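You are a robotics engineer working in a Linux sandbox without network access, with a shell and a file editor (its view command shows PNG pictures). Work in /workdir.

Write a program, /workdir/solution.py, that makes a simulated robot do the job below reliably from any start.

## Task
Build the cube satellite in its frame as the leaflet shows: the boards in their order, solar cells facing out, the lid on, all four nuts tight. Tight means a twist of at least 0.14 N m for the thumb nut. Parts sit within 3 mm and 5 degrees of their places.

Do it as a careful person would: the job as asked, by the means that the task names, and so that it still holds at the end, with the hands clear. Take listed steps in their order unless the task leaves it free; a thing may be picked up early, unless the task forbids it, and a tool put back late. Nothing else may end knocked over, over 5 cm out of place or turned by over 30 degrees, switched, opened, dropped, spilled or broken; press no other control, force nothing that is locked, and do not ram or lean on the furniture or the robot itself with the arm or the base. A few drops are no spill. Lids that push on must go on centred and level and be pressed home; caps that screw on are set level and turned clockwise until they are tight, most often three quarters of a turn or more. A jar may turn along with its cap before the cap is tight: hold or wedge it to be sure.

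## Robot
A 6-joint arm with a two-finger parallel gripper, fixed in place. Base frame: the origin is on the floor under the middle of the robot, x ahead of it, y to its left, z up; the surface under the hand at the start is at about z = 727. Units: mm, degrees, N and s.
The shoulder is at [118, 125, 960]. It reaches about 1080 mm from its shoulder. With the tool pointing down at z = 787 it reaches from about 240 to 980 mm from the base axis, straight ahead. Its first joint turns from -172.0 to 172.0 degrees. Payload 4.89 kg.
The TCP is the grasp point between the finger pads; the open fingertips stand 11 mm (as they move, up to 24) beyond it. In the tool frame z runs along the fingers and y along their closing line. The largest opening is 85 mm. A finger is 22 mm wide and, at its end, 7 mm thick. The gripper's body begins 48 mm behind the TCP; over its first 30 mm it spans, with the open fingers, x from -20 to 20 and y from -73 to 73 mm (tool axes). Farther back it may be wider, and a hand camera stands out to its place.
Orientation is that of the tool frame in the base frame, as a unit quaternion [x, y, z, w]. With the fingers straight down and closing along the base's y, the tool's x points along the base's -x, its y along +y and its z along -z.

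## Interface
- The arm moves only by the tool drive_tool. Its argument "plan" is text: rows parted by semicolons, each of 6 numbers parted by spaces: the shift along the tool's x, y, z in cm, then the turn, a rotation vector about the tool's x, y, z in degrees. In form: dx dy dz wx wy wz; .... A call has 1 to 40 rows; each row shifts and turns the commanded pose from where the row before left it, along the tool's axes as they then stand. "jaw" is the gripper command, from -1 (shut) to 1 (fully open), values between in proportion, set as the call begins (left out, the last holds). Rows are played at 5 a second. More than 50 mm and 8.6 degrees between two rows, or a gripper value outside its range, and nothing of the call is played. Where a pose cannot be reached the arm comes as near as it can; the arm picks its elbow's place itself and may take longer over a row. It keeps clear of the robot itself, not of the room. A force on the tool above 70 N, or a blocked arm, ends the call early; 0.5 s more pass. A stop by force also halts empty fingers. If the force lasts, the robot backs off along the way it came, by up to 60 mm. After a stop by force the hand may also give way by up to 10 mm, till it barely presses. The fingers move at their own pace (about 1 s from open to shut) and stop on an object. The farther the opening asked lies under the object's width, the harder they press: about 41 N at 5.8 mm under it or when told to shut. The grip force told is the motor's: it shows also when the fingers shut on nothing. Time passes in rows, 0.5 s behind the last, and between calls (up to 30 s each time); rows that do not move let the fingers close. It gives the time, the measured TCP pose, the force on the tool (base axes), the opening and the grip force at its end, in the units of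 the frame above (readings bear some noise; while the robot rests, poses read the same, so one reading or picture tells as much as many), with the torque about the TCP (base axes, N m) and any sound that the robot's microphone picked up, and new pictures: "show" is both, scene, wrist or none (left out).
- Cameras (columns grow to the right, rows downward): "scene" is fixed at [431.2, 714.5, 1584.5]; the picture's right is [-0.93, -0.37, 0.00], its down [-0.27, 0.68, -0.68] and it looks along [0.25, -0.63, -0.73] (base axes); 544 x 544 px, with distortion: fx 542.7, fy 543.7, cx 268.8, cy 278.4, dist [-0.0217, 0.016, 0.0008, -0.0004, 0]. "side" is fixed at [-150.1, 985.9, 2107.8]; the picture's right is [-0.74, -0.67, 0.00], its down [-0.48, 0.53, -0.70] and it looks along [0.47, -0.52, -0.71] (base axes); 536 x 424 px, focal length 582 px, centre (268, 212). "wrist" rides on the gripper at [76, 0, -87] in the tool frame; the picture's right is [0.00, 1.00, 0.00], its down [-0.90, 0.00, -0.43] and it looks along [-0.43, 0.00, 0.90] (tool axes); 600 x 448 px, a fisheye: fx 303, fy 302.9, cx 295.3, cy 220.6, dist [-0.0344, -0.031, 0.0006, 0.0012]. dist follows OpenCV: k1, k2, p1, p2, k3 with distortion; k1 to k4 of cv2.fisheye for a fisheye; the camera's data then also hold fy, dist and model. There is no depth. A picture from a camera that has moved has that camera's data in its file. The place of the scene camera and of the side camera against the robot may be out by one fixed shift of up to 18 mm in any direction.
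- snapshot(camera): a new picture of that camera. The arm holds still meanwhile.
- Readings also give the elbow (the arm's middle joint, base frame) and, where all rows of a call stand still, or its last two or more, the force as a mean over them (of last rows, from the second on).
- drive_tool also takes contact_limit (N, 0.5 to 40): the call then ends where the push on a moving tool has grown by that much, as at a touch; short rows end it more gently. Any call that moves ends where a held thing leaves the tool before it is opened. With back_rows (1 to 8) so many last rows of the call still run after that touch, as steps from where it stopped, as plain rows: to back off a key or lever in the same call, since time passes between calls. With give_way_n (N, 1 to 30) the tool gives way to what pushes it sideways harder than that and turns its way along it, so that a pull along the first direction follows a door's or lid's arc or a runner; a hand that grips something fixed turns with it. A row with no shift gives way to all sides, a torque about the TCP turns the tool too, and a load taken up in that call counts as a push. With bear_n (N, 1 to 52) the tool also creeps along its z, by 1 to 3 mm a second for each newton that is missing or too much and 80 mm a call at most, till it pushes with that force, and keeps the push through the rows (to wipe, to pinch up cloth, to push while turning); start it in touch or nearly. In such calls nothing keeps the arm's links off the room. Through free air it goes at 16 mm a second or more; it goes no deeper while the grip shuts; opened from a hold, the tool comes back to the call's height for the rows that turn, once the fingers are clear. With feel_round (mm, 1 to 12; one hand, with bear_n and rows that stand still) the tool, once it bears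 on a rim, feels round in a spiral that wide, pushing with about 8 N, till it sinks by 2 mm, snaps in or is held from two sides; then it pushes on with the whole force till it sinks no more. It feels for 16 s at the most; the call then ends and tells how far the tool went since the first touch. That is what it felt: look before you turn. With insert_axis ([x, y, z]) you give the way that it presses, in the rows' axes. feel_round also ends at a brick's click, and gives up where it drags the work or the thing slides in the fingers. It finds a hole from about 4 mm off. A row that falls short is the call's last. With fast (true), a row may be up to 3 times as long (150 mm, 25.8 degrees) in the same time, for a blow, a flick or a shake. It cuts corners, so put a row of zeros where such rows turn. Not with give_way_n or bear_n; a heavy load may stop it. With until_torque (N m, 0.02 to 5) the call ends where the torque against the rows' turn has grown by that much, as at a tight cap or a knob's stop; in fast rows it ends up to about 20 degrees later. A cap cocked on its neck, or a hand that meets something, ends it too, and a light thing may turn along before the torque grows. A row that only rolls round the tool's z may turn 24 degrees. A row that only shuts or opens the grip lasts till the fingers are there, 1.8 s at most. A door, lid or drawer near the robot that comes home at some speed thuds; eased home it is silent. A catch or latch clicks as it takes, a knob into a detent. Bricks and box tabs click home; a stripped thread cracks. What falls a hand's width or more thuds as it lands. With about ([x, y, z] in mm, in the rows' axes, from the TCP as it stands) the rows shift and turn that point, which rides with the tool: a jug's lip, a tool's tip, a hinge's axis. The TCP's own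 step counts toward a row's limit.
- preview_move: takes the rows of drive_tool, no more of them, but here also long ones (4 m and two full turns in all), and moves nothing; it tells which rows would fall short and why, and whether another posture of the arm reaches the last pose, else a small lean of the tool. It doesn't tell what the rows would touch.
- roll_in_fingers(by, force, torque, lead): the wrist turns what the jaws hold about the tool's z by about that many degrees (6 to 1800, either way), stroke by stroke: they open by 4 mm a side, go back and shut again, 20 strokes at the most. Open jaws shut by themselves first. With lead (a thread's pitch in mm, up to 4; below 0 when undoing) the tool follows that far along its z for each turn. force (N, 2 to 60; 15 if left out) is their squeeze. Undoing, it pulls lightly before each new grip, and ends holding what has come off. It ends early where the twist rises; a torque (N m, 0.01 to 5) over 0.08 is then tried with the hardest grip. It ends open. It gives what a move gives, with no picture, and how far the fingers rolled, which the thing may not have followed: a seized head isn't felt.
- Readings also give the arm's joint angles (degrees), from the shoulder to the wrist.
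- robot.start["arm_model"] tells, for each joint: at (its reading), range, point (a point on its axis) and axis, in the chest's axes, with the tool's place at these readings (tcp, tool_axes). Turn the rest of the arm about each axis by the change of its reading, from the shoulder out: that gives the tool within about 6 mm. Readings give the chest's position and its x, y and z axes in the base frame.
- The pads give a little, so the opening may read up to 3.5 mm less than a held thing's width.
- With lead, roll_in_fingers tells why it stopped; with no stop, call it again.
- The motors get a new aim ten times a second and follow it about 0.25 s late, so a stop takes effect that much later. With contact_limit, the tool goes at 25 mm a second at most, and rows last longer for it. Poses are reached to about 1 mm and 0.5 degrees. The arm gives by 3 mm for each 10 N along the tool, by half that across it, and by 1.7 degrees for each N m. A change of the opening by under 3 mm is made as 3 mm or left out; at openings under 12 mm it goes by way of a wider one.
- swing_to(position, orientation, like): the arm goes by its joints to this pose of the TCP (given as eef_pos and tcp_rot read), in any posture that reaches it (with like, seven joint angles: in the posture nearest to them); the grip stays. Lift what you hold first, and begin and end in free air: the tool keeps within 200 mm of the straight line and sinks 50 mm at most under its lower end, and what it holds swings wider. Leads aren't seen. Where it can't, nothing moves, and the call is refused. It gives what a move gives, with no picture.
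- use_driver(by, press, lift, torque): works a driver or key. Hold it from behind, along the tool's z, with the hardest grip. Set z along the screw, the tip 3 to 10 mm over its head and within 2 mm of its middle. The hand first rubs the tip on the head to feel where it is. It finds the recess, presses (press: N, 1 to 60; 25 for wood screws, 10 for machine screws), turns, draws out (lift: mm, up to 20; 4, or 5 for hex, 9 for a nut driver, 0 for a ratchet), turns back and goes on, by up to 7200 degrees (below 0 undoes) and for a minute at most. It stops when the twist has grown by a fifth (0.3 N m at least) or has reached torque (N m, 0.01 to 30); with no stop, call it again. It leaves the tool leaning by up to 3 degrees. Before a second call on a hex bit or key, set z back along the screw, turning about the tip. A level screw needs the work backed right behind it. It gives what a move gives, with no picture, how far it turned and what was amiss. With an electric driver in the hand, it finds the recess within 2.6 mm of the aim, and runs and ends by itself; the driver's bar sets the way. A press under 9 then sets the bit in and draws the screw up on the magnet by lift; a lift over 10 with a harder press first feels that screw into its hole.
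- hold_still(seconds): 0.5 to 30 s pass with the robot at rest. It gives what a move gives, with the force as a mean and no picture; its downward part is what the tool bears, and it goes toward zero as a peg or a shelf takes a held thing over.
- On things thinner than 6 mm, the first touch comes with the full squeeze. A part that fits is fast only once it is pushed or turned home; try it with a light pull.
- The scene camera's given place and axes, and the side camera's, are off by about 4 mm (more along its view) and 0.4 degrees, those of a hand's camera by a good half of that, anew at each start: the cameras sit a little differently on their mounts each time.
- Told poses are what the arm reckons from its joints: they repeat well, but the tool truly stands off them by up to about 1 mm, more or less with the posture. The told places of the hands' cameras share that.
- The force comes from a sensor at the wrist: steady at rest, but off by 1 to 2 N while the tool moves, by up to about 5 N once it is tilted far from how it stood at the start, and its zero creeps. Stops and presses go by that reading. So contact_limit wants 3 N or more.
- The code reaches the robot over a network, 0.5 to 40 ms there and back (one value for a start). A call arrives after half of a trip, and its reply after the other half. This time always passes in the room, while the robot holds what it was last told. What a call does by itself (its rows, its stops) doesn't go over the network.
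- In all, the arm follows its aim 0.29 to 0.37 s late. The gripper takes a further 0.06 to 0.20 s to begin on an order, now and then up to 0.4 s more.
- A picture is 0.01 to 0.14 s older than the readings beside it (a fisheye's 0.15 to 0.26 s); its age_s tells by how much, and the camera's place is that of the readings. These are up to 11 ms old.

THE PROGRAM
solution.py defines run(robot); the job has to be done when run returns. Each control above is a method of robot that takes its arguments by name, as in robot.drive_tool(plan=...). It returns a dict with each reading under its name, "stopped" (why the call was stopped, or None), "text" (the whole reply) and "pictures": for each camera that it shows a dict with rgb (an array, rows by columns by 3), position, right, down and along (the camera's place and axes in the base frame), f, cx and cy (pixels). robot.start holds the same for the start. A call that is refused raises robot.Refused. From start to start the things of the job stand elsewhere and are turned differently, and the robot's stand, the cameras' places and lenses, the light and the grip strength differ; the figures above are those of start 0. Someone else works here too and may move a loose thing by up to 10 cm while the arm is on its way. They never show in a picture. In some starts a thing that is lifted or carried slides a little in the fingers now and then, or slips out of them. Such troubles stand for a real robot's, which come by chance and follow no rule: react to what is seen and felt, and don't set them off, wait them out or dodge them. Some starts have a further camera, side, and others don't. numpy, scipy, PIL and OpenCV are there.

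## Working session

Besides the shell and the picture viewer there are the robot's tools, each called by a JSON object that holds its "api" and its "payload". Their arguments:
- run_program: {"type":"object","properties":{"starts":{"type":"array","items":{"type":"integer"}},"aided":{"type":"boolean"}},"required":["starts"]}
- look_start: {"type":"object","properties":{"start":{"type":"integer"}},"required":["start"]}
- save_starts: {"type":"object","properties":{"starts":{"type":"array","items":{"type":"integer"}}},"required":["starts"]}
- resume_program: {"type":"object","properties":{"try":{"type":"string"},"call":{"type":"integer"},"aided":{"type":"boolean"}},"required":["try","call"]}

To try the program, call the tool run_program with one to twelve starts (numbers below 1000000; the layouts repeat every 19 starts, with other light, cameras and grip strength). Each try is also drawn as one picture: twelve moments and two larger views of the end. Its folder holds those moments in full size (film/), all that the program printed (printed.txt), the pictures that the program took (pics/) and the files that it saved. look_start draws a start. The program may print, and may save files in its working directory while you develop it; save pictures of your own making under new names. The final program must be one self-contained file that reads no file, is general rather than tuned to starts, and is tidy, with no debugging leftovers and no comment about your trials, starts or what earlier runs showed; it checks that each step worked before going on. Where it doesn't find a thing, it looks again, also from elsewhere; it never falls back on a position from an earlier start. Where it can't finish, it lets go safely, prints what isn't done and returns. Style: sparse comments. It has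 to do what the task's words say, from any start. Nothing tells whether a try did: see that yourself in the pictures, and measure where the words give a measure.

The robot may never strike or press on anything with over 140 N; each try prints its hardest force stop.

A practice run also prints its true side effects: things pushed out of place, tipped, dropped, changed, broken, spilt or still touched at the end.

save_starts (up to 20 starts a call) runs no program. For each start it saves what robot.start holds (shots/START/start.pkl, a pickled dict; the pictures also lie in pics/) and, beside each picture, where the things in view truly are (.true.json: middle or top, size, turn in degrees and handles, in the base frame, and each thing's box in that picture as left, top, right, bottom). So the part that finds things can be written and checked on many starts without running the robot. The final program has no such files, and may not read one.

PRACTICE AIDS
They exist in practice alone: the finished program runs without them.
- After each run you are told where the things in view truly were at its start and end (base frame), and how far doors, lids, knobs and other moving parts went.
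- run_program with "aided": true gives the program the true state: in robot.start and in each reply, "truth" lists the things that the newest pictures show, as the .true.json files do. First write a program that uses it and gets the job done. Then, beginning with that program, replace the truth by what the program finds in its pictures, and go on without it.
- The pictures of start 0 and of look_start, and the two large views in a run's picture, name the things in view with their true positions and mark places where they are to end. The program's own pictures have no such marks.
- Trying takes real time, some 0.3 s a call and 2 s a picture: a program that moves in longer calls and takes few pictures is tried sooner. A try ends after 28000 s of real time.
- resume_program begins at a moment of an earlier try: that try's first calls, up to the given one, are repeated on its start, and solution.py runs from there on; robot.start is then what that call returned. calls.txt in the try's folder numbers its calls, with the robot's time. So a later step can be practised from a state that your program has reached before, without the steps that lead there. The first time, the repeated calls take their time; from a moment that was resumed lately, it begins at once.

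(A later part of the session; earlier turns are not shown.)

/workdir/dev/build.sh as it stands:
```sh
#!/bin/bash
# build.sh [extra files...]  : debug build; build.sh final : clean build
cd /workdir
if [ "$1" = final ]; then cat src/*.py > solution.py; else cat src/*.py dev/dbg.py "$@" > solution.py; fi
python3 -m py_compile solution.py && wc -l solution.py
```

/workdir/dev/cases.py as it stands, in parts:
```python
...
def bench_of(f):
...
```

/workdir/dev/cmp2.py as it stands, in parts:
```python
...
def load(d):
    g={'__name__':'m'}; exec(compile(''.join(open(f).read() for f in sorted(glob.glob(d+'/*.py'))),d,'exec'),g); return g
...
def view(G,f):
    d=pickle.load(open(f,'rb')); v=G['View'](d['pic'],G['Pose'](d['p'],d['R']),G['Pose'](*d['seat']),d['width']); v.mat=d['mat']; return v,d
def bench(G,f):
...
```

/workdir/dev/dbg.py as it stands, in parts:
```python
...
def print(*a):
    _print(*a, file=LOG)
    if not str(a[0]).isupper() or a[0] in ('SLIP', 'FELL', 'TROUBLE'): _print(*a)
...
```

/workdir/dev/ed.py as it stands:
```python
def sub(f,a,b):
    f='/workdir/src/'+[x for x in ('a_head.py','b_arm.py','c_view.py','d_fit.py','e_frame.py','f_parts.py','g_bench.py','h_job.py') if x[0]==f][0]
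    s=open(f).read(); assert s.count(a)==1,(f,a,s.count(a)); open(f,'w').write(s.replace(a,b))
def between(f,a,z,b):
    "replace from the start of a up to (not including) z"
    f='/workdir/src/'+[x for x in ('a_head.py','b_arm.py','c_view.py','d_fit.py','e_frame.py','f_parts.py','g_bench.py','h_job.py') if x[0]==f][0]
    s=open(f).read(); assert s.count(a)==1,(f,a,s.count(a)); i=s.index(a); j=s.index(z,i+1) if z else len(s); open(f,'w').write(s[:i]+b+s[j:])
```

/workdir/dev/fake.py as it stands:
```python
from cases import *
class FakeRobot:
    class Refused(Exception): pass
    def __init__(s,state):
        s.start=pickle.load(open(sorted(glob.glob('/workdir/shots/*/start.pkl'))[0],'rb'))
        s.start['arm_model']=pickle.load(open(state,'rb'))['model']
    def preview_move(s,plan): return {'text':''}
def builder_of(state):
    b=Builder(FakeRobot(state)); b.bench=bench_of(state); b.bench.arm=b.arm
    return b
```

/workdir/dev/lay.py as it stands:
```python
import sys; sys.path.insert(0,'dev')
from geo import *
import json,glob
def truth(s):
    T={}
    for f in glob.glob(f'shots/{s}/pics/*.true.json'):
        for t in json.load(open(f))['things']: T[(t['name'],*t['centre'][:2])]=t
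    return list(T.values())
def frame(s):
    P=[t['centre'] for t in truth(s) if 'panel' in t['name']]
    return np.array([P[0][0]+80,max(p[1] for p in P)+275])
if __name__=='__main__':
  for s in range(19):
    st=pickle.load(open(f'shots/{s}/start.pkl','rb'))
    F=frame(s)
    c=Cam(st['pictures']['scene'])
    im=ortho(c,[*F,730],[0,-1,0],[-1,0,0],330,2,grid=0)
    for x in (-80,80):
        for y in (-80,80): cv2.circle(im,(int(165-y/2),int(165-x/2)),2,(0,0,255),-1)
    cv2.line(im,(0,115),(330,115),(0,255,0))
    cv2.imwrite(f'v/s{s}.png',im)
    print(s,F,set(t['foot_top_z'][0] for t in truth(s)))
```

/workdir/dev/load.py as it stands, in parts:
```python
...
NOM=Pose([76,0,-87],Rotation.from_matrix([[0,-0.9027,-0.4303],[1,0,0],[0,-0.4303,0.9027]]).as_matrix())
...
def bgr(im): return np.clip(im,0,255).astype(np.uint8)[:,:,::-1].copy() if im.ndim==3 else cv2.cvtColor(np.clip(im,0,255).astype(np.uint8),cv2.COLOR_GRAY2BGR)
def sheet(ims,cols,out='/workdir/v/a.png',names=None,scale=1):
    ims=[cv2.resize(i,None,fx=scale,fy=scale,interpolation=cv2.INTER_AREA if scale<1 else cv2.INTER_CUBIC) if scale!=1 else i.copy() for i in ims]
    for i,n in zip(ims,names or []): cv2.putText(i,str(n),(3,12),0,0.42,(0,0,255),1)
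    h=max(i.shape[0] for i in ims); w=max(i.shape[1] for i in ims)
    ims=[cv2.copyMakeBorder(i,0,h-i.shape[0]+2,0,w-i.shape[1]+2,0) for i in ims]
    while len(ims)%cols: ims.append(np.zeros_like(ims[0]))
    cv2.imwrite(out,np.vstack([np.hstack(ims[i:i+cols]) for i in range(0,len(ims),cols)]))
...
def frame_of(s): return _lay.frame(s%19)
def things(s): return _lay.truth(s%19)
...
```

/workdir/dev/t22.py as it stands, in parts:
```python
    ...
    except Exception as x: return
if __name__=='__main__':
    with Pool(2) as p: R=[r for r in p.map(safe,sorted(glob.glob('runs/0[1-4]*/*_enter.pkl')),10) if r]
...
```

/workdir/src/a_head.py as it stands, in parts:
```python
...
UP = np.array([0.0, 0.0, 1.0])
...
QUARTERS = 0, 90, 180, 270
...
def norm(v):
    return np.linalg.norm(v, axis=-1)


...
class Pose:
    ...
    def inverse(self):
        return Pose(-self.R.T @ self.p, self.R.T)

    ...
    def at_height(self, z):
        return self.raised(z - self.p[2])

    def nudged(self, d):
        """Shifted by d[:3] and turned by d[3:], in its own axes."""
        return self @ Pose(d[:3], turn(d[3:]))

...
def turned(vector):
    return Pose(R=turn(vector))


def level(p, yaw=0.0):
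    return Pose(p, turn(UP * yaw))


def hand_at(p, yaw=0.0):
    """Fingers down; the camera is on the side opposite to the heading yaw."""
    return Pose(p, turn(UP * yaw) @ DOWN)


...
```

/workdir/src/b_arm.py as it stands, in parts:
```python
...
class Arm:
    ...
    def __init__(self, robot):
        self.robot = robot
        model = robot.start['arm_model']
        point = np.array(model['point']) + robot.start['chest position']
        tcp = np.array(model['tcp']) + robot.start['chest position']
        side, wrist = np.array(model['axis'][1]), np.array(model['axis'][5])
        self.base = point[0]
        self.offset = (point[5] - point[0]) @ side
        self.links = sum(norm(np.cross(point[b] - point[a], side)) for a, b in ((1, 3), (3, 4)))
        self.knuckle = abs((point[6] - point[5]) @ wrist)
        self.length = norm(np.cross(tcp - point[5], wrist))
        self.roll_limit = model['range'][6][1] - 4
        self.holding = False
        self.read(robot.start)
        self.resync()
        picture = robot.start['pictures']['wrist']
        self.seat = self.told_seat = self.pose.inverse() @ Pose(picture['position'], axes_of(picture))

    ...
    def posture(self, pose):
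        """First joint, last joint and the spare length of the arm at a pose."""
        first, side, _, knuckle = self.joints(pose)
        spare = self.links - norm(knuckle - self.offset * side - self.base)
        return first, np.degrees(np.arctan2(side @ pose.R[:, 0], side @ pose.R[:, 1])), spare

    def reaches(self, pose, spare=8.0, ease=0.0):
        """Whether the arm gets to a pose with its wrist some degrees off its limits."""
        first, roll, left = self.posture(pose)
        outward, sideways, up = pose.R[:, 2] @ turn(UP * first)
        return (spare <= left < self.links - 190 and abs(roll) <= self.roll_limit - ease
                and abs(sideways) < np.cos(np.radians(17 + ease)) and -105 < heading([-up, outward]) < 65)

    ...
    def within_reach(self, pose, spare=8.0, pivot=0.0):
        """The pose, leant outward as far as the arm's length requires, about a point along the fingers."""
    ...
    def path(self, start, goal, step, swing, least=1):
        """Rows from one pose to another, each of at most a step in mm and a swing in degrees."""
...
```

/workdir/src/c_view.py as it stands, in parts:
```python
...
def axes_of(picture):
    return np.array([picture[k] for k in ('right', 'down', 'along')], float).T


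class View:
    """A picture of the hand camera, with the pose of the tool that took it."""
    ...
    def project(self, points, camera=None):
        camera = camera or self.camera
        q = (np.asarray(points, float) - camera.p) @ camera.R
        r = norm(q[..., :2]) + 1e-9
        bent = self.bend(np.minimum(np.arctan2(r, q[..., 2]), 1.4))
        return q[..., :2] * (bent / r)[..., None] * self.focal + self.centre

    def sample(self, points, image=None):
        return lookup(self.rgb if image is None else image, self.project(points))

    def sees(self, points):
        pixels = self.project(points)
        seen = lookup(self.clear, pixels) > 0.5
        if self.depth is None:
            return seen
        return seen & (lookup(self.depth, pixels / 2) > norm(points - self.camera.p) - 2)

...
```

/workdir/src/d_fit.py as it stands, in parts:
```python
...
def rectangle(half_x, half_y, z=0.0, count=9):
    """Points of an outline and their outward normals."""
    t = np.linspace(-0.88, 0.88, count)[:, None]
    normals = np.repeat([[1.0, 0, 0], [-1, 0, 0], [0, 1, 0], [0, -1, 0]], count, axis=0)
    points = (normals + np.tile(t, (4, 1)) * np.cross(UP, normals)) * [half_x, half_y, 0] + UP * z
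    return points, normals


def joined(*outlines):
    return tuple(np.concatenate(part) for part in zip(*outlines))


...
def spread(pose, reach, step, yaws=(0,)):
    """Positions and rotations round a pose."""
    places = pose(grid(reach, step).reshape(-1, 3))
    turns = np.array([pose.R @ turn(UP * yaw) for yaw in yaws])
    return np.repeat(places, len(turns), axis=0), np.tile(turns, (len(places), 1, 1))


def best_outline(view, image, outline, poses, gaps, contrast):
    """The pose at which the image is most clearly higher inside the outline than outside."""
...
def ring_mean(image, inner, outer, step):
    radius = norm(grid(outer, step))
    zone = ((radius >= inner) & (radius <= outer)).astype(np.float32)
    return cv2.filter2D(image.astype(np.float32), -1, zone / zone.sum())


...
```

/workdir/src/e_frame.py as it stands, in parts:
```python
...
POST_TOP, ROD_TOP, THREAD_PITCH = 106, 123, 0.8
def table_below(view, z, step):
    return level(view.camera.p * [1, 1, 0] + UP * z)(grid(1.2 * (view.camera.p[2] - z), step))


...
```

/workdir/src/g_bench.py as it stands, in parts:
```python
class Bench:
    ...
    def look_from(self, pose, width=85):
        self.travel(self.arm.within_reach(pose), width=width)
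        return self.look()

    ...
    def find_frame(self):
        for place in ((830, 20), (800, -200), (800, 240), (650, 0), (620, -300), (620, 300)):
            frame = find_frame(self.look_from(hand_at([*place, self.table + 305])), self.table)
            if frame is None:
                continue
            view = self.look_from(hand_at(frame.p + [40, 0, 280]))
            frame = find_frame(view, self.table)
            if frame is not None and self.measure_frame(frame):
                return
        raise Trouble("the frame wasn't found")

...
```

```bash
cd /workdir && cp solution.py dev/final_048.py; ls runs/048_start63 runs/048_start63/pics | head -80; head -80 runs/048_start63/calls.txt | cut -c1-150; cat dev/load.py
```

```text
runs/048_start63:
calls.txt
film
film.png
pics
printed.txt
solution.py

runs/048_start63/pics:
000_scene.json
000_scene.png
000_side.json
000_side.png
000_wrist.json
000_wrist.png
002_wrist.json
002_wrist.png
005_wrist.json
005_wrist.png
008_wrist.json
008_wrist.png
010_wrist.json
010_wrist.png
013_wrist.json
013_wrist.png
016_wrist.json
016_wrist.png
018_wrist.json
018_wrist.png
021_wrist.json
021_wrist.png
024_wrist.json
024_wrist.png
027_wrist.json
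027_wrist.png
031_wrist.json
031_wrist.png
036_wrist.json
036_wrist.png
038_wrist.json
038_wrist.png
041_wrist.json
041_wrist.png
043_wrist.json
043_wrist.png
046_wrist.json
046_wrist.png
049_wrist.json
049_wrist.png
051_wrist.json
051_wrist.png
053_wrist.json
053_wrist.png
056_wrist.json
056_wrist.png
059_wrist.json
059_wrist.png
062_wrist.json
062_wrist.png
064_wrist.json
064_wrist.png
067_wrist.json
067_wrist.png
069_wrist.json
069_wrist.png
072_wrist.json
072_wrist.png
074_wrist.json
074_wrist.png
077_wrist.json
077_wrist.png
079_wrist.json
079_wrist.png
082_wrist.json
082_wrist.png
084_wrist.json
084_wrist.png
087_wrist.json
087_wrist.png
089_wrist.json
1 4.7 s drive_tool
2 6.5 s drive_tool
3 9.2 s drive_tool
4 10.2 s drive_tool
5 12.6 s drive_tool
6 13.6 s drive_tool
7 16.1 s drive_tool
8 17.1 s drive_tool
9 20.3 s drive_tool
10 21.3 s drive_tool
11 25.5 s drive_tool
12 27.3 s drive_tool
13 30.4 s drive_tool
14 31.4 s drive_tool
15 34.5 s drive_tool
16 35.5 s drive_tool
17 39.1 s drive_tool
18 40.0 s drive_tool
19 44.4 s drive_tool
20 45.4 s drive_tool
21 48.0 s drive_tool
22 51.3 s drive_tool
23 52.3 s drive_tool
24 53.1 s drive_tool
25 54.3 s drive_tool
26 58.5 s drive_tool
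27 59.5 s drive_tool
28 61.8 s drive_tool
29 62.8 s drive_tool
30 65.0 s drive_tool
31 66.0 s drive_tool
32 68.8 s drive_tool
33 69.8 s drive_tool
34 73.7 s drive_tool
35 75.5 s drive_tool
36 78.9 s drive_tool
37 79.9 s drive_tool
38 81.5 s drive_tool
39 82.5 s drive_tool
40 83.7 s drive_tool
41 84.7 s drive_tool
42 87.7 s drive_tool
43 88.7 s drive_tool
44 91.1 s drive_tool
45 92.1 s drive_tool
46 99.1 s drive_tool
47 100.1 s drive_tool
48 102.4 s drive_tool
49 103.4 s drive_tool
50 107.8 s drive_tool
51 108.8 s drive_tool
52 111.0 s drive_tool
53 111.9 s drive_tool
54 113.6 s drive_tool
55 114.6 s drive_tool
56 117.6 s drive_tool
57 118.6 s drive_tool
58 121.0 s drive_tool
59 122.9 s drive_tool
60 125.8 s drive_tool
61 127.6 s drive_tool
62 130.0 s drive_tool
63 131.0 s drive_tool
64 132.7 s drive_tool
65 133.7 s drive_tool
66 136.1 s drive_tool
67 137.1 s drive_tool
68 143.1 s drive_tool
69 144.0 s drive_tool
70 144.2 s preview_move
71 145.2 s drive_tool
72 146.2 s drive_tool
73 147.7 s drive_tool
74 150.7 s drive_tool
75 152.7 s drive_tool
76 154.0 s drive_tool
77 156.3 s drive_tool
78 157.7 s drive_tool
79 158.7 s drive_tool
80 159.8 s drive_tool
import sys,pickle,os,glob
_src=''.join(open(f).read() for f in sorted(glob.glob('/workdir/src/*.py')))
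exec(compile(_src,'SRC','exec'))
np.set_printoptions(suppress=True, precision=2, linewidth=200)
NOM=Pose([76,0,-87],Rotation.from_matrix([[0,-0.9027,-0.4303],[1,0,0],[0,-0.4303,0.9027]]).as_matrix())
def ld(f,seat=None):
    d=pickle.load(open(f if f.endswith('.pkl') else f+'.pkl','rb'))
    if 'o' in d: d.update(p=d['o']['eef_pos'],width=d['o']['grip_width'])
    if 'seat' in d: v=View(d['pic'],Pose(d['p'],d['R']),seat or Pose(*d['seat']),d['width'])
    else: v=View(d['pic'],Pose(d['p'],axes_of(d['pic'])@NOM.R.T),seat or NOM,d['width'])
    v.truth=d.get('truth'); v.mat=d.get('mat'); v.name=f.split('/')[-1].replace('.pkl',''); v.d=d
    return v
def bgr(im): return np.clip(im,0,255).astype(np.uint8)[:,:,::-1].copy() if im.ndim==3 else cv2.cvtColor(np.clip(im,0,255).astype(np.uint8),cv2.COLOR_GRAY2BGR)
def sheet(ims,cols,out='/workdir/v/a.png',names=None,scale=1):
    ims=[cv2.resize(i,None,fx=scale,fy=scale,interpolation=cv2.INTER_AREA if scale<1 else cv2.INTER_CUBIC) if scale!=1 else i.copy() for i in ims]
    for i,n in zip(ims,names or []): cv2.putText(i,str(n),(3,12),0,0.42,(0,0,255),1)
    h=max(i.shape[0] for i in ims); w=max(i.shape[1] for i in ims)
    ims=[cv2.copyMakeBorder(i,0,h-i.shape[0]+2,0,w-i.shape[1]+2,0) for i in ims]
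    while len(ims)%cols: ims.append(np.zeros_like(ims[0]))
    cv2.imwrite(out,np.vstack([np.hstack(ims[i:i+cols]) for i in range(0,len(ims),cols)]))
import lay as _lay
def frame_of(s): return _lay.frame(s%19)
def things(s): return _lay.truth(s%19)
CAL=pickle.load(open('/workdir/dev/cal.pkl','rb'))
def ldc(s,n): return ld(f'/workdir/ds/{s}/{n}',Pose(*CAL[s][2]))
def fpose(s): return level(CAL[s][0],CAL[s][1])
def gridded(v,pose,half,step,g=10):
    im=bgr(v.plan(pose,half,step)); ov=im.copy(); n=round(half/step)
    for t in range(-int(half//g)*g,int(half)+1,g):
        k=round(t/step)+n; c=(0,0,255) if t==0 else (0,200,0)
        cv2.line(ov,(k,0),(k,2*n),c); cv2.line(ov,(0,k),(2*n,k),c)
    return cv2.addWeighted(im,.7,ov,.3,0)
```

View /workdir/runs/048_start62/film.png

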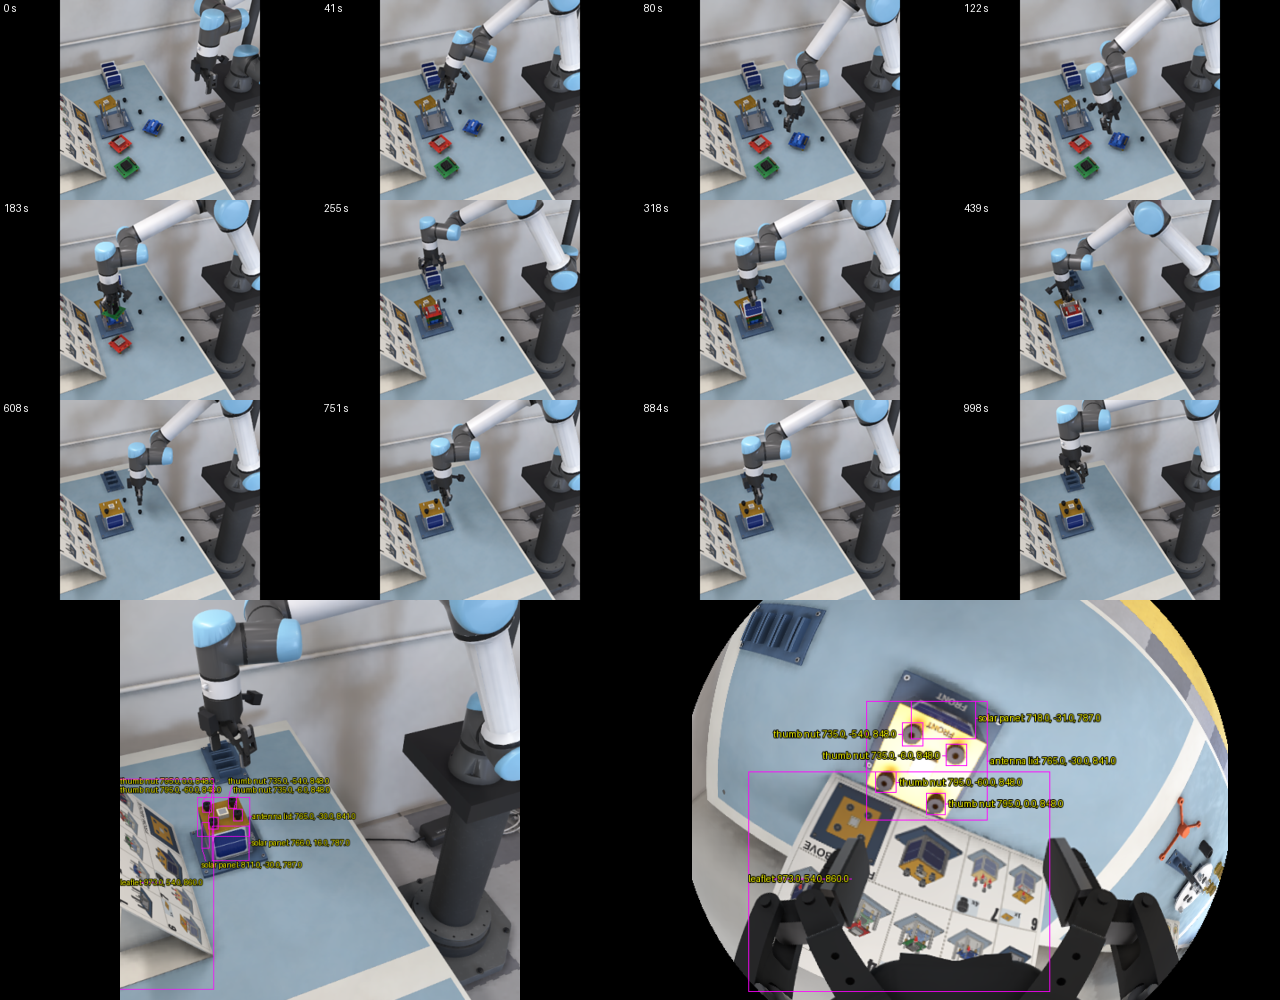

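```bash
cd /workdir && cat runs/048_start63/pics/002_wrist.json | head -50 | tr -d '\n ' ; echo; cat > dev/t31.py <<'E'
from load import *
import json
def ldp(f):
    pic=json.load(open(f.replace('.png','.json'))); pic['rgb']=cv2.imread(f)[:,:,::-1]
    cam=Pose(pic['position'],axes_of(pic))
    return View(pic,cam@NOM.inverse(),NOM,85)
if __name__=='__main__':
    fs=sorted(glob.glob(sys.argv[1]+'/pics/*_wrist.png'))[1:13]
    ims=[];names=[]
    for f in fs:
        v=ldp(f); fr=find_frame(v,727); ims.append(bgr(v.rgb)); names.append(f[-13:-10]+str(v.tool.p.round()))
        print(f,v.tool.p.round(),fr and (fr.p.round(1),round(fr.yaw)))
    sheet(ims,4,names=names,scale=0.6)
E
python dev/t31.py runs/048_start63
```

```text
{"position":[756.3,19.5,1118.6],"right":[-0.0001,1.0,0.0007],"down":[0.9025,-0.0003,0.4308],"along":[0.4308,0.0006,-0.9025],"f":303.0,"cx":295.3,"cy":220.6,"fy":302.9,"dist":[-0.0344,-0.031,0.0006,0.0012],"model":"fisheye","age_s":0.244}
runs/048_start63/pics/002_wrist.png [ 832.   20. 1032.] (array([917.8, -81.5, 727. ]), -4)
runs/048_start63/pics/005_wrist.png [ 959.  -82. 1008.] None
runs/048_start63/pics/008_wrist.png [ 801. -200. 1032.] (array([920. , -78.6, 727. ]), -4)
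runs/048_start63/pics/010_wrist.png [ 962.  -79. 1007.] None
runs/048_start63/pics/013_wrist.png [ 802.  240. 1032.] (array([917.6, -87.5, 727. ]), -5)
runs/048_start63/pics/016_wrist.png [ 960.  -86. 1006.] None
runs/048_start63/pics/018_wrist.png [ 652.   -1. 1032.] (array([924.5, -83.3, 727. ]), -6)
runs/048_start63/pics/021_wrist.png [ 966.  -84. 1007.] None
runs/048_start63/pics/024_wrist.png [ 621. -299. 1032.] None
runs/048_start63/pics/027_wrist.png [ 622.  300. 1033.] (array([873.8, 726.1, 727. ]), 59)
runs/048_start63/pics/031_wrist.png [ 889.  691. 1011.] None
runs/048_start63/pics/036_wrist.png [ 833.   19. 1032.] (array([918.5, -82.1, 727. ]), -4)
```

View /workdir/v/a.png

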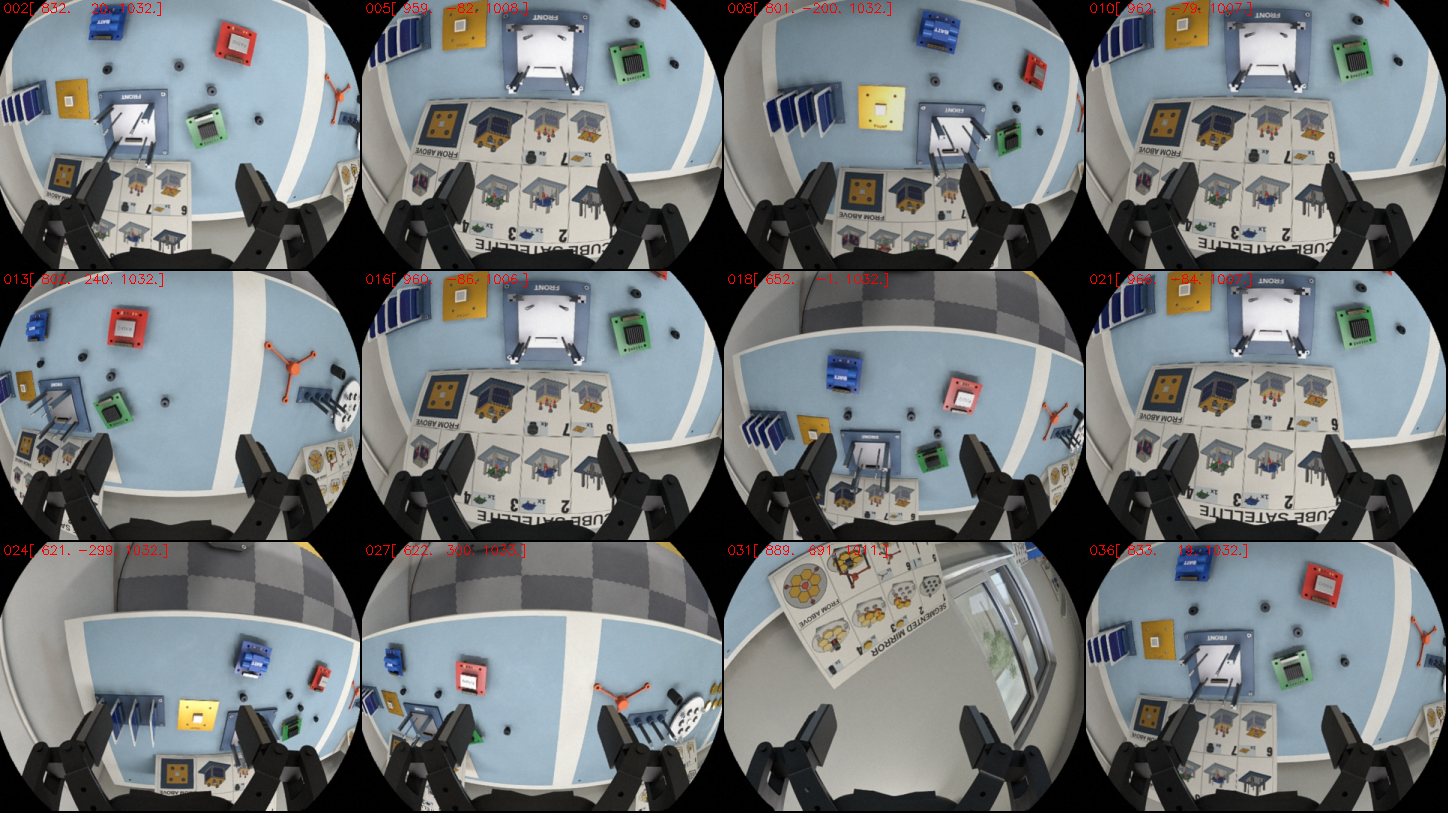

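```bash
cd /workdir && for d in runs/0[234]*; do n=$(ls $d | grep -c "_find_frame.pkl"); [ $n -gt 2 ] && echo $d $n; done; echo; ls -d runs/0[234]* | wc -l; df -h /workdir | tail -1; python - <<'E'
import sys; sys.path.insert(0,'dev')
from load import *
for s in range(19): print(s, np.round(frame_of(s),0) if not isinstance(frame_of(s),Pose) else frame_of(s).p)
E
```

```text
158
/dev/vda        252G   20G   62G  25% /
0 [815.  70.]
1 [865. -30.]
2 [815. -30.]
3 [865.  70.]
4 [815.  20.]
5 [765. -30.]
6 [915. -80.]
7 [865. -80.]
8 [765. 120.]
9 [765. 120.]
10 [865.  20.]
11 [865. -30.]
12 [765. -30.]
13 [815.  20.]
14 [865. -30.]
15 [915.  70.]
16 [815.  70.]
17 [915. -30.]
18 [915.  20.]
```

```bash
cd /workdir && cat > dev/t32.py <<'E'
from fake import *
import json
for st in ('runs/047_start6/state0.pkl','runs/047_start17/state0.pkl','runs/047_start15/state0.pkl','runs/047_start9/state0.pkl'):
    b=builder_of(st); a=b.arm; f=b.bench.frame
    v=ld(sorted(glob.glob(os.path.dirname(st)+'/001*.pkl'))[0])
    print(st,f.p.round(),'spare',a.posture(hand_at(f.p+UP*120))[2].round(),a.posture(hand_at([873,726,847]))[2].round())
    for piv in (0,280):
        h=a.within_reach(hand_at(f.p+[40,0,280]),8,piv)
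        print('  ',piv,(h.p-f.p).round(),round(180-h.tilt),v.project(f(np.array([[-80,-80,8],[-80,80,8],[80,80,8]])),h@a.seat).round().tolist())
    for piv in (0,253):
        h=a.within_reach(f@hand_at([40,0,253]),8,piv)
        print('  ',piv,(h.p-f.p).round(),round(180-h.tilt),v.project(f(np.array([[-80,-80,8],[-80,80,8],[80,80,8]])),h@a.seat).round().tolist())
E
python dev/t32.py; cat > dev/t33.py <<'E'
from t31 import *
fs=sorted(glob.glob('runs/048_start62/pics/*_wrist.png'))
ims=[];names=[]
P=np.array([765,-76,787.])
for f in fs:
    v=ldp(f); n=int(f[-13:-10])
    if n>250 and v.camera.p[1]<-90 and v.sees(P[None])[0]:
        ims.append(bgr(v.rgb)); names.append(f[-13:-10])
print(names); sheet(ims[-6:],3,names=names[-6:],scale=0.8)
E
python dev/t33.py
```

```text
runs/047_start6/state0.pkl [915. -80. 727.] spare 58.0 -173.0
   0 [ 40.   0. 280.] 7 [[230.0, 28.0], [372.0, 29.0], [365.0, 156.0]]
   280 [ 24.   4. 280.] 3 [[224.0, 55.0], [363.0, 55.0], [357.0, 181.0]]
   0 [ 40.   0. 253.] 5 [[223.0, 34.0], [375.0, 35.0], [367.0, 171.0]]
   253 [ 29.   3. 253.] 2 [[219.0, 53.0], [369.0, 52.0], [361.0, 189.0]]
runs/047_start17/state0.pkl [915. -30. 727.] spare 61.0 -173.0
   0 [ 40.   0. 280.] 7 [[228.0, 29.0], [370.0, 31.0], [363.0, 158.0]]
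   280 [ 25.   3. 280.] 3 [[225.0, 55.0], [364.0, 55.0], [357.0, 182.0]]
   0 [ 40.  -0. 253.] 4 [[221.0, 36.0], [373.0, 36.0], [365.0, 173.0]]
   253 [ 31.   2. 253.] 2 [[219.0, 53.0], [369.0, 52.0], [361.0, 189.0]]
runs/047_start15/state0.pkl [915.  70. 727.] spare 58.0 -173.0
   0 [ 40.   0. 280.] 7 [[224.0, 28.0], [367.0, 28.0], [361.0, 155.0]]
   280 [ 24.   1. 280.] 3 [[224.0, 55.0], [363.0, 55.0], [357.0, 181.0]]
   0 [ 40.   0. 253.] 5 [[219.0, 34.0], [371.0, 34.0], [364.0, 171.0]]
   253 [ 29.   1. 253.] 2 [[219.0, 53.0], [369.0, 52.0], [361.0, 188.0]]
runs/047_start9/state0.pkl [766. 120. 727.] spare 200.0 -173.0
   0 [ 40.   0. 280.] 0 [[225.0, 55.0], [362.0, 55.0], [357.0, 181.0]]
   280 [ 40.   0. 280.] 0 [[225.0, 55.0], [362.0, 55.0], [357.0, 181.0]]
   0 [ 40.   0. 253.] 0 [[220.0, 53.0], [368.0, 53.0], [361.0, 189.0]]
   253 [ 40.   0. 253.] 0 [[220.0, 53.0], [368.0, 53.0], [361.0, 189.0]]
['290', '293', '552']
```

View /workdir/v/a.png

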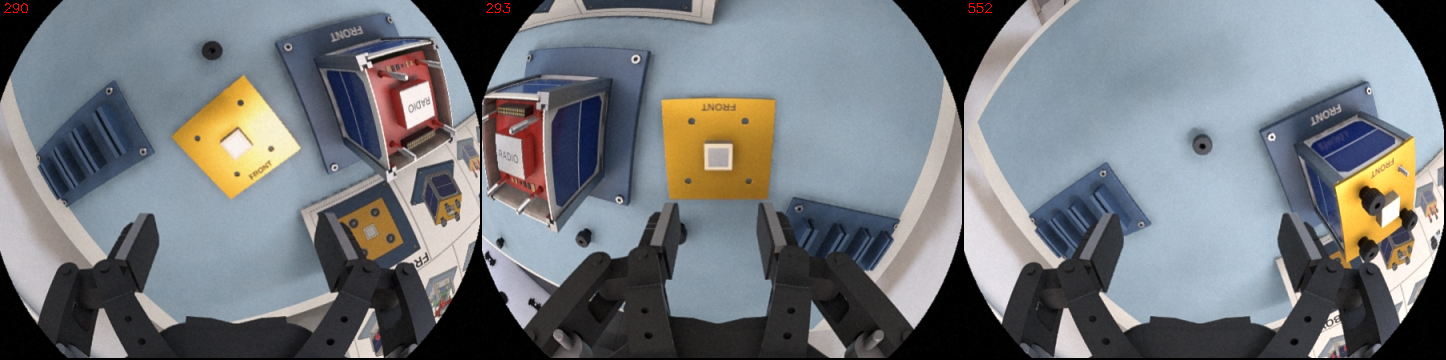

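```bash
cd /workdir && cat > dev/t34.py <<'E'
from t31 import *
def probe(view, table, c):
    pale = np.log(view.rgb.min(-1) + 8)
    places = table_below(view, table + 12, 4)
    below = view.sample(places, pale)
    floor, plate, mat = (ring_mean(below, a, b, 4) for a, b in ((0, 45), (62, 80), (110, 125)))
    seen=ring_mean(view.sees(places), 0, 80, 4)
    i=np.unravel_index(norm(places[...,:2]-c).argmin(),places.shape[:2])
    points, normals = rectangle(80, 80, 8, 6)
    outline = joined(rectangle(50.5, 50.5, 16, 12), (points, -normals))
    sc=best_outline(view, pale, outline, spread(level(places[i]).at_height(table), 30, 5, range(-45, 45, 5)), (3, 7), 0.15)[0]
    return np.round([floor[i]-plate[i],2*(mat[i]-plate[i]),seen[i],sc],2)
for n in ('002','005','010','036','038'):
    print(n,probe(ldp(f'runs/048_start63/pics/{n}_wrist.png'),727,np.array([915,-80])))
R=[]
for d in sorted(glob.glob('runs/04[0-7]*')):
    fs=sorted(glob.glob(d+'/00[12]_find_frame.pkl'))
    if len(fs)<2: continue
    s=int(d.split('start')[1]); c=np.array(frame_of(s),float)
    r=[probe(ld(f),727,c) for f in fs]; R.append(np.r_[c,r[0],r[1]])
R=np.array(R)
for x in sorted(set(R[:,0])):
    k=R[:,0]==x; print(x,k.sum(),'min',R[k,2:].min(0),'median',np.median(R[k,2:],axis=0))
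E
python dev/t34.py
```

```text
002 [0.61 0.71 1.   0.69]
005 [ 0.79 -0.72  1.    0.74]
010 [ 0.8  -1.    1.    0.72]
036 [0.63 0.65 1.   0.62]
038 [ 0.79 -1.03  1.    0.73]
765.0 11 min [0.57 0.41 1.   0.62 0.71 0.36 1.   0.64] median [0.66 0.61 1.   0.7  0.77 0.62 1.   0.68]
815.0 12 min [0.49 0.3  1.   0.65 0.57 0.36 1.   0.61] median [0.72 0.56 1.   0.71 0.77 0.62 1.   0.7 ]
865.0 16 min [0.51 0.37 1.   0.59 0.67 0.36 1.   0.63] median [0.69 0.61 1.   0.72 0.73 0.51 1.   0.73]
915.0 11 min [ 0.58  0.64  1.    0.62  0.65 -0.64  1.    0.69] median [0.59 0.76 1.   0.66 0.73 0.06 1.   0.73]
```

```bash
cd /workdir && cat > dev/t35.py <<'E'
from t31 import *
from multiprocessing import Pool
def one(a):
    f,c=a
    v=ld(f) if f.endswith('pkl') else ldp(f)
    fr=find_frame(v,727)
    return 'none' if fr is None else 'ok' if norm(fr.p[:2]-c)<14 and abs(fr.yaw)<8 else 'FAR' if norm(fr.p[:2]-c)>300 else 'WRONG %s %s %d'%(f,(fr.p[:2]-c).round(),fr.yaw)
from collections import Counter
groups={'first':[], 'second':[], 'survey':[], 's63':[(f,np.array([915,-80.])) for f in sorted(glob.glob('runs/048_start63/pics/*_wrist.png'))[1:14]]}
for d in sorted(glob.glob('runs/0[234]*')):
    c=np.array(frame_of(int(d.split('start')[1])),float)
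    for g,p in (('first','001_find_frame'),('second','002_find_frame')):
        groups[g]+=[(f,c) for f in glob.glob(f'{d}/{p}.pkl')]
    if d>='runs/040': groups['survey']+=[(f,c) for f in sorted(glob.glob(f'{d}/01*_survey.pkl'))]
with Pool(8) as P:
    for g,L in groups.items():
        r=P.map(one,L); print(g,r if g=='s63' else Counter(r))
E
nproc; OMP_NUM_THREADS=1 python dev/t35.py; python - <<'E'
import sys; sys.path.insert(0,'dev')
from ed import *
sub('e',"""    below = view.sample(places, pale)
    floor, plate, mat = (ring_mean(below, a, b, 4) for a, b in ((0, 45), (62, 80), (110, 125)))
    likeness = np.minimum(floor - plate, 2 * (mat - plate)) * (ring_mean(view.sees(places), 0, 80, 4) > 0.9)
""","""    below, seen = view.sample(places, pale), view.sees(places)
    floor, plate, mat = (ring_mean(below * seen, *ring, 4) / (ring_mean(seen, *ring, 4) + 1e-3)
                         for ring in ((0, 45), (62, 80), (110, 125)))
    likeness = np.minimum(floor - plate, 2 * (mat - plate)) * (ring_mean(seen, 0, 80, 4) > 0.9)
""")
sub('g',"""            if frame is None:
                continue
            view = self.look_from(hand_at(frame.p + [40, 0, 280]))
""","""            if frame is None or not self.arm.reaches(hand_at(frame.p + UP * ROD_TOP), -40):
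                continue
            view = self.look_from(self.arm.within_reach(hand_at(frame.p + [40, 0, 280]), 8, 280))
""")
E
OMP_NUM_THREADS=1 python dev/t35.py
```

```text
2
first Counter({'ok': 128})
second Counter({'ok': 128})
survey Counter({'ok': 238, 'none': 53, 'WRONG runs/041_start40/015_survey.pkl [-1.  3.] -90': 1, 'WRONG runs/041_start40/016_survey.pkl [-3.  2.] -90': 1, 'WRONG runs/044_start1/017_survey.pkl [ 37. 129.] 88': 1, 'WRONG runs/044_start2/015_survey.pkl [-1.  2.] -90': 1, 'WRONG runs/044_start2/016_survey.pkl [-3.  3.] -90': 1, 'WRONG runs/046_start2/015_survey.pkl [-1.  1.] -91': 1, 'WRONG runs/046_start2/016_survey.pkl [-1.  2.] -90': 1, 'WRONG runs/047_start2/015_survey.pkl [-1. -0.] -93': 1, 'WRONG runs/047_start2/016_survey.pkl [-1.  2.] -90': 1})
s63 ['ok', 'none', 'ok', 'none', 'ok', 'none', 'ok', 'none', 'none', 'FAR', 'none', 'ok', 'none']
first Counter({'ok': 128})
second Counter({'ok': 128})
survey Counter({'ok': 254, 'none': 34, 'WRONG runs/041_start40/015_survey.pkl [-1.  3.] -90': 1, 'WRONG runs/041_start40/017_survey.pkl [116. 114.] 5': 1, 'WRONG runs/041_start42/012_survey.pkl [5. 4.] 12': 1, 'WRONG runs/042_start49/016_survey.pkl [159. 141.] 164': 1, 'WRONG runs/044_start2/015_survey.pkl [-1.  2.] -90': 1, 'WRONG runs/044_start2/016_survey.pkl [-1. -0.] -95': 1, 'WRONG runs/044_start4/012_survey.pkl [ 54. 185.] -171': 1, 'WRONG runs/046_start2/015_survey.pkl [-1.  1.] -91': 1, 'WRONG runs/046_start2/016_survey.pkl [-1.  2.] -90': 1, 'WRONG runs/047_start2/012_survey.pkl [1. 2.] 9': 1, 'WRONG runs/047_start2/015_survey.pkl [-1. -0.] -93': 1, 'WRONG runs/047_start2/016_survey.pkl [-1.  2.] -90': 1})
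s63 ['ok', 'ok', 'ok', 'ok', 'ok', 'ok', 'ok', 'ok', 'none', 'FAR', 'none', 'ok', 'ok']
```

```bash
cd /workdir && cat > dev/t36.py <<'E'
from t31 import *
R=[]
fs=[f for f in sorted(glob.glob('runs/0[234]*/002_find_frame.pkl'))]+[sorted(glob.glob(d+'/pics/*_wrist.png'))[2] for d in sorted(glob.glob('runs/048*'))]
for f in fs:
    v=ld(f) if f.endswith('pkl') else ldp(f); pose=find_frame(v,727)
    label = np.array([[x, y, 8.0] for x in range(-72, -58) for y in range(-22, 23)])
    sides = [pose.nudged([0, 0, 0, 0, 0, a]) for a in (0, 90, 180, 270)]
    a=[np.percentile(v.sample(side(label))[:, 0], 85) for side in sides]
    b=[np.subtract(*np.percentile(v.sample(side(label))[:, 0], [85,25])) for side in sides]
    R.append((a[0]/max(a[1:]),b[0]/max(b[1:]),f,np.round(a),np.round(b)))
for r in sorted(R,key=lambda r:r[0])[:8]: print(np.round(r[:2],2),*r[2:])
print()
for r in sorted(R,key=lambda r:r[1])[:8]: print(np.round(r[:2],2),*r[2:])
E
python dev/t36.py
```

```text
[ 1.06 13.05] runs/044_start4/002_find_frame.pkl [143. 107. 135. 123.] [68.  5.  3.  5.]
[ 1.07 11.55] runs/024_start4/002_find_frame.pkl [144. 107. 135. 123.] [64.  6.  3.  5.]
[ 1.07 12.32] runs/046_start4/002_find_frame.pkl [144. 107. 135. 123.] [67.  5.  3.  5.]
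[ 1.07 12.58] runs/035_start4/002_find_frame.pkl [144. 107. 135. 123.] [69.  6.  3.  5.]
[ 1.07 12.61] runs/027_start4/002_find_frame.pkl [144. 107. 135. 123.] [69.  5.  3.  5.]
[ 1.08 11.09] runs/032_start10/002_find_frame.pkl [167. 125. 155. 149.] [76.  7.  3.  6.]
[ 1.08 12.46] runs/030_start4/002_find_frame.pkl [145. 107. 135. 123.] [67.  5.  4.  5.]
[ 1.08 12.05] runs/037_start10/002_find_frame.pkl [167. 125. 155. 149.] [77.  6.  3.  6.]

[1.23 5.24] runs/025_start2/002_find_frame.pkl [162. 107. 132. 120.] [62.  7.  3. 12.]
[1.22 5.79] runs/034_start2/002_find_frame.pkl [161. 107. 132. 121.] [64.  7.  3. 11.]
[1.23 6.13] runs/046_start2/002_find_frame.pkl [162. 107. 132. 121.] [61.  7.  3. 10.]
[1.22 6.27] runs/029_start2/002_find_frame.pkl [162. 107. 132. 121.] [62.  7.  3. 10.]
[1.44 6.35] runs/041_start40/002_find_frame.pkl [152.  86. 105.  93.] [79.  5.  4. 12.]
[1.22 6.53] runs/047_start2/002_find_frame.pkl [161. 107. 132. 120.] [64.  8.  3. 10.]
[1.43 7.04] runs/033_start21/002_find_frame.pkl [152.  87. 106.  97.] [65.  5.  2.  9.]
[1.24 7.75] runs/044_start2/002_find_frame.pkl [163. 107. 131. 122.] [66.  7.  4.  8.]
```

```bash
cd /workdir && python - <<'E'
import sys; sys.path.insert(0,'dev')
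from ed import *
sub('e',"""    sides = [pose.nudged([0, 0, 0, 0, 0, a]) for a in (0, 90, 180, 270)]
    return max(sides, key=lambda side: np.percentile(view.sample(side(label))[:, 0], 85))
""","""    sides = [pose @ turned(UP * yaw) for yaw in QUARTERS]
    return max(sides, key=lambda side: np.ptp(np.percentile(view.sample(side(label))[:, 0], [25, 85])))
""")
E
OMP_NUM_THREADS=1 python dev/t35.py; cat > dev/t37.py <<'E'
from load import *
import lay
# margins of the leaflet finder and the mat colour
R=[]
for d in sorted(glob.glob('runs/0[34]*')):
    fs=glob.glob(d+'/003_measure_frame.pkl'); st=glob.glob(d+'/state0.pkl')
    if not fs or not st: continue
    from cases import bench_of
    b=bench_of(st[0]); s=int(d.split('start')[1])
    L=[t for t in things(s) if 'leaflet' in t['name']] if isinstance(things(s),list) else None
    c=b.leaflet.pose
    R.append((s%19,s,(c.p-b.frame.p).round(),round(c.yaw)))
for k in range(19):
    r=[x for x in R if x[0]==k]
    if r: print(k,len(r),np.array([np.r_[x[2],x[3]] for x in r]).min(0),np.array([np.r_[x[2],x[3]] for x in r]).max(0))
E
python dev/t37.py
```

```text
first Counter({'ok': 128})
second Counter({'ok': 128})
survey Counter({'ok': 252, 'none': 34, 'WRONG runs/041_start40/015_survey.pkl [-1.  3.] -90': 1, 'WRONG runs/041_start40/016_survey.pkl [-1.  0.] -95': 1, 'WRONG runs/041_start40/017_survey.pkl [116. 114.] 95': 1, 'WRONG runs/041_start42/012_survey.pkl [5. 4.] 12': 1, 'WRONG runs/042_start49/016_survey.pkl [159. 141.] 164': 1, 'WRONG runs/044_start2/015_survey.pkl [-1.  2.] -90': 1, 'WRONG runs/044_start2/016_survey.pkl [-1. -0.] -95': 1, 'WRONG runs/044_start4/012_survey.pkl [ 54. 185.] 98': 1, 'WRONG runs/045_start0/012_survey.pkl [-3. -1.] 180': 1, 'WRONG runs/046_start2/015_survey.pkl [-1.  1.] -91': 1, 'WRONG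 runs/046_start2/016_survey.pkl [-1.  2.] -90': 1, 'WRONG runs/047_start2/012_survey.pkl [1. 2.] 9': 1, 'WRONG runs/047_start2/015_survey.pkl [-1. -0.] -93': 1, 'WRONG runs/047_start2/016_survey.pkl [-1.  2.] -90': 1})
s63 ['ok', 'ok', 'ok', 'ok', 'ok', 'ok', 'ok', 'ok', 'none', 'FAR', 'none', 'ok', 'ok']
0 2 [216.  24. 123.   3.] [216.  25. 123.   3.]
1 4 [233.  54. 123.   6.] [233.  54. 123.   6.]
2 5 [251.  77. 123.  -3.] [252.  84. 123.  -3.]
3 4 [239. -97. 123.  -3.] [240. -95. 123.  -3.]
4 5 [228.  11. 123.   0.] [228.  12. 123.   0.]
5 5 [234. 107. 123.   0.] [234. 108. 123.   0.]
6 7 [222. -60. 123.   0.] [222. -59. 123.   0.]
7 4 [ 251. -102.  123.   -6.] [257. -97. 123.  -6.]
8 6 [209. -60. 123.   0.] [210. -60. 123.   3.]
9 4 [209.  18. 123.   6.] [209.  19. 123.   6.]
10 5 [202. 121. 123.   9.] [202. 122. 123.   9.]
11 6 [233. 119. 123.  -3.] [234. 120. 123.  -3.]
12 4 [238. 151. 123.   9.] [245. 155. 123.   9.]
13 6 [228. -85. 123.   0.] [228. -84. 123.   0.]
14 4 [227.  90. 123.   6.] [227.  91. 123.   6.]
15 7 [257. -61. 123.  -6.] [257. -60. 123.  -6.]
16 2 [227.  89. 123.  -6.] [228.  89. 123.  -6.]
17 4 [226.  53. 123.   9.] [227.  55. 123.   9.]
```

```bash
cd /workdir && dev/build.sh
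```

```text
1988 solution.py
```

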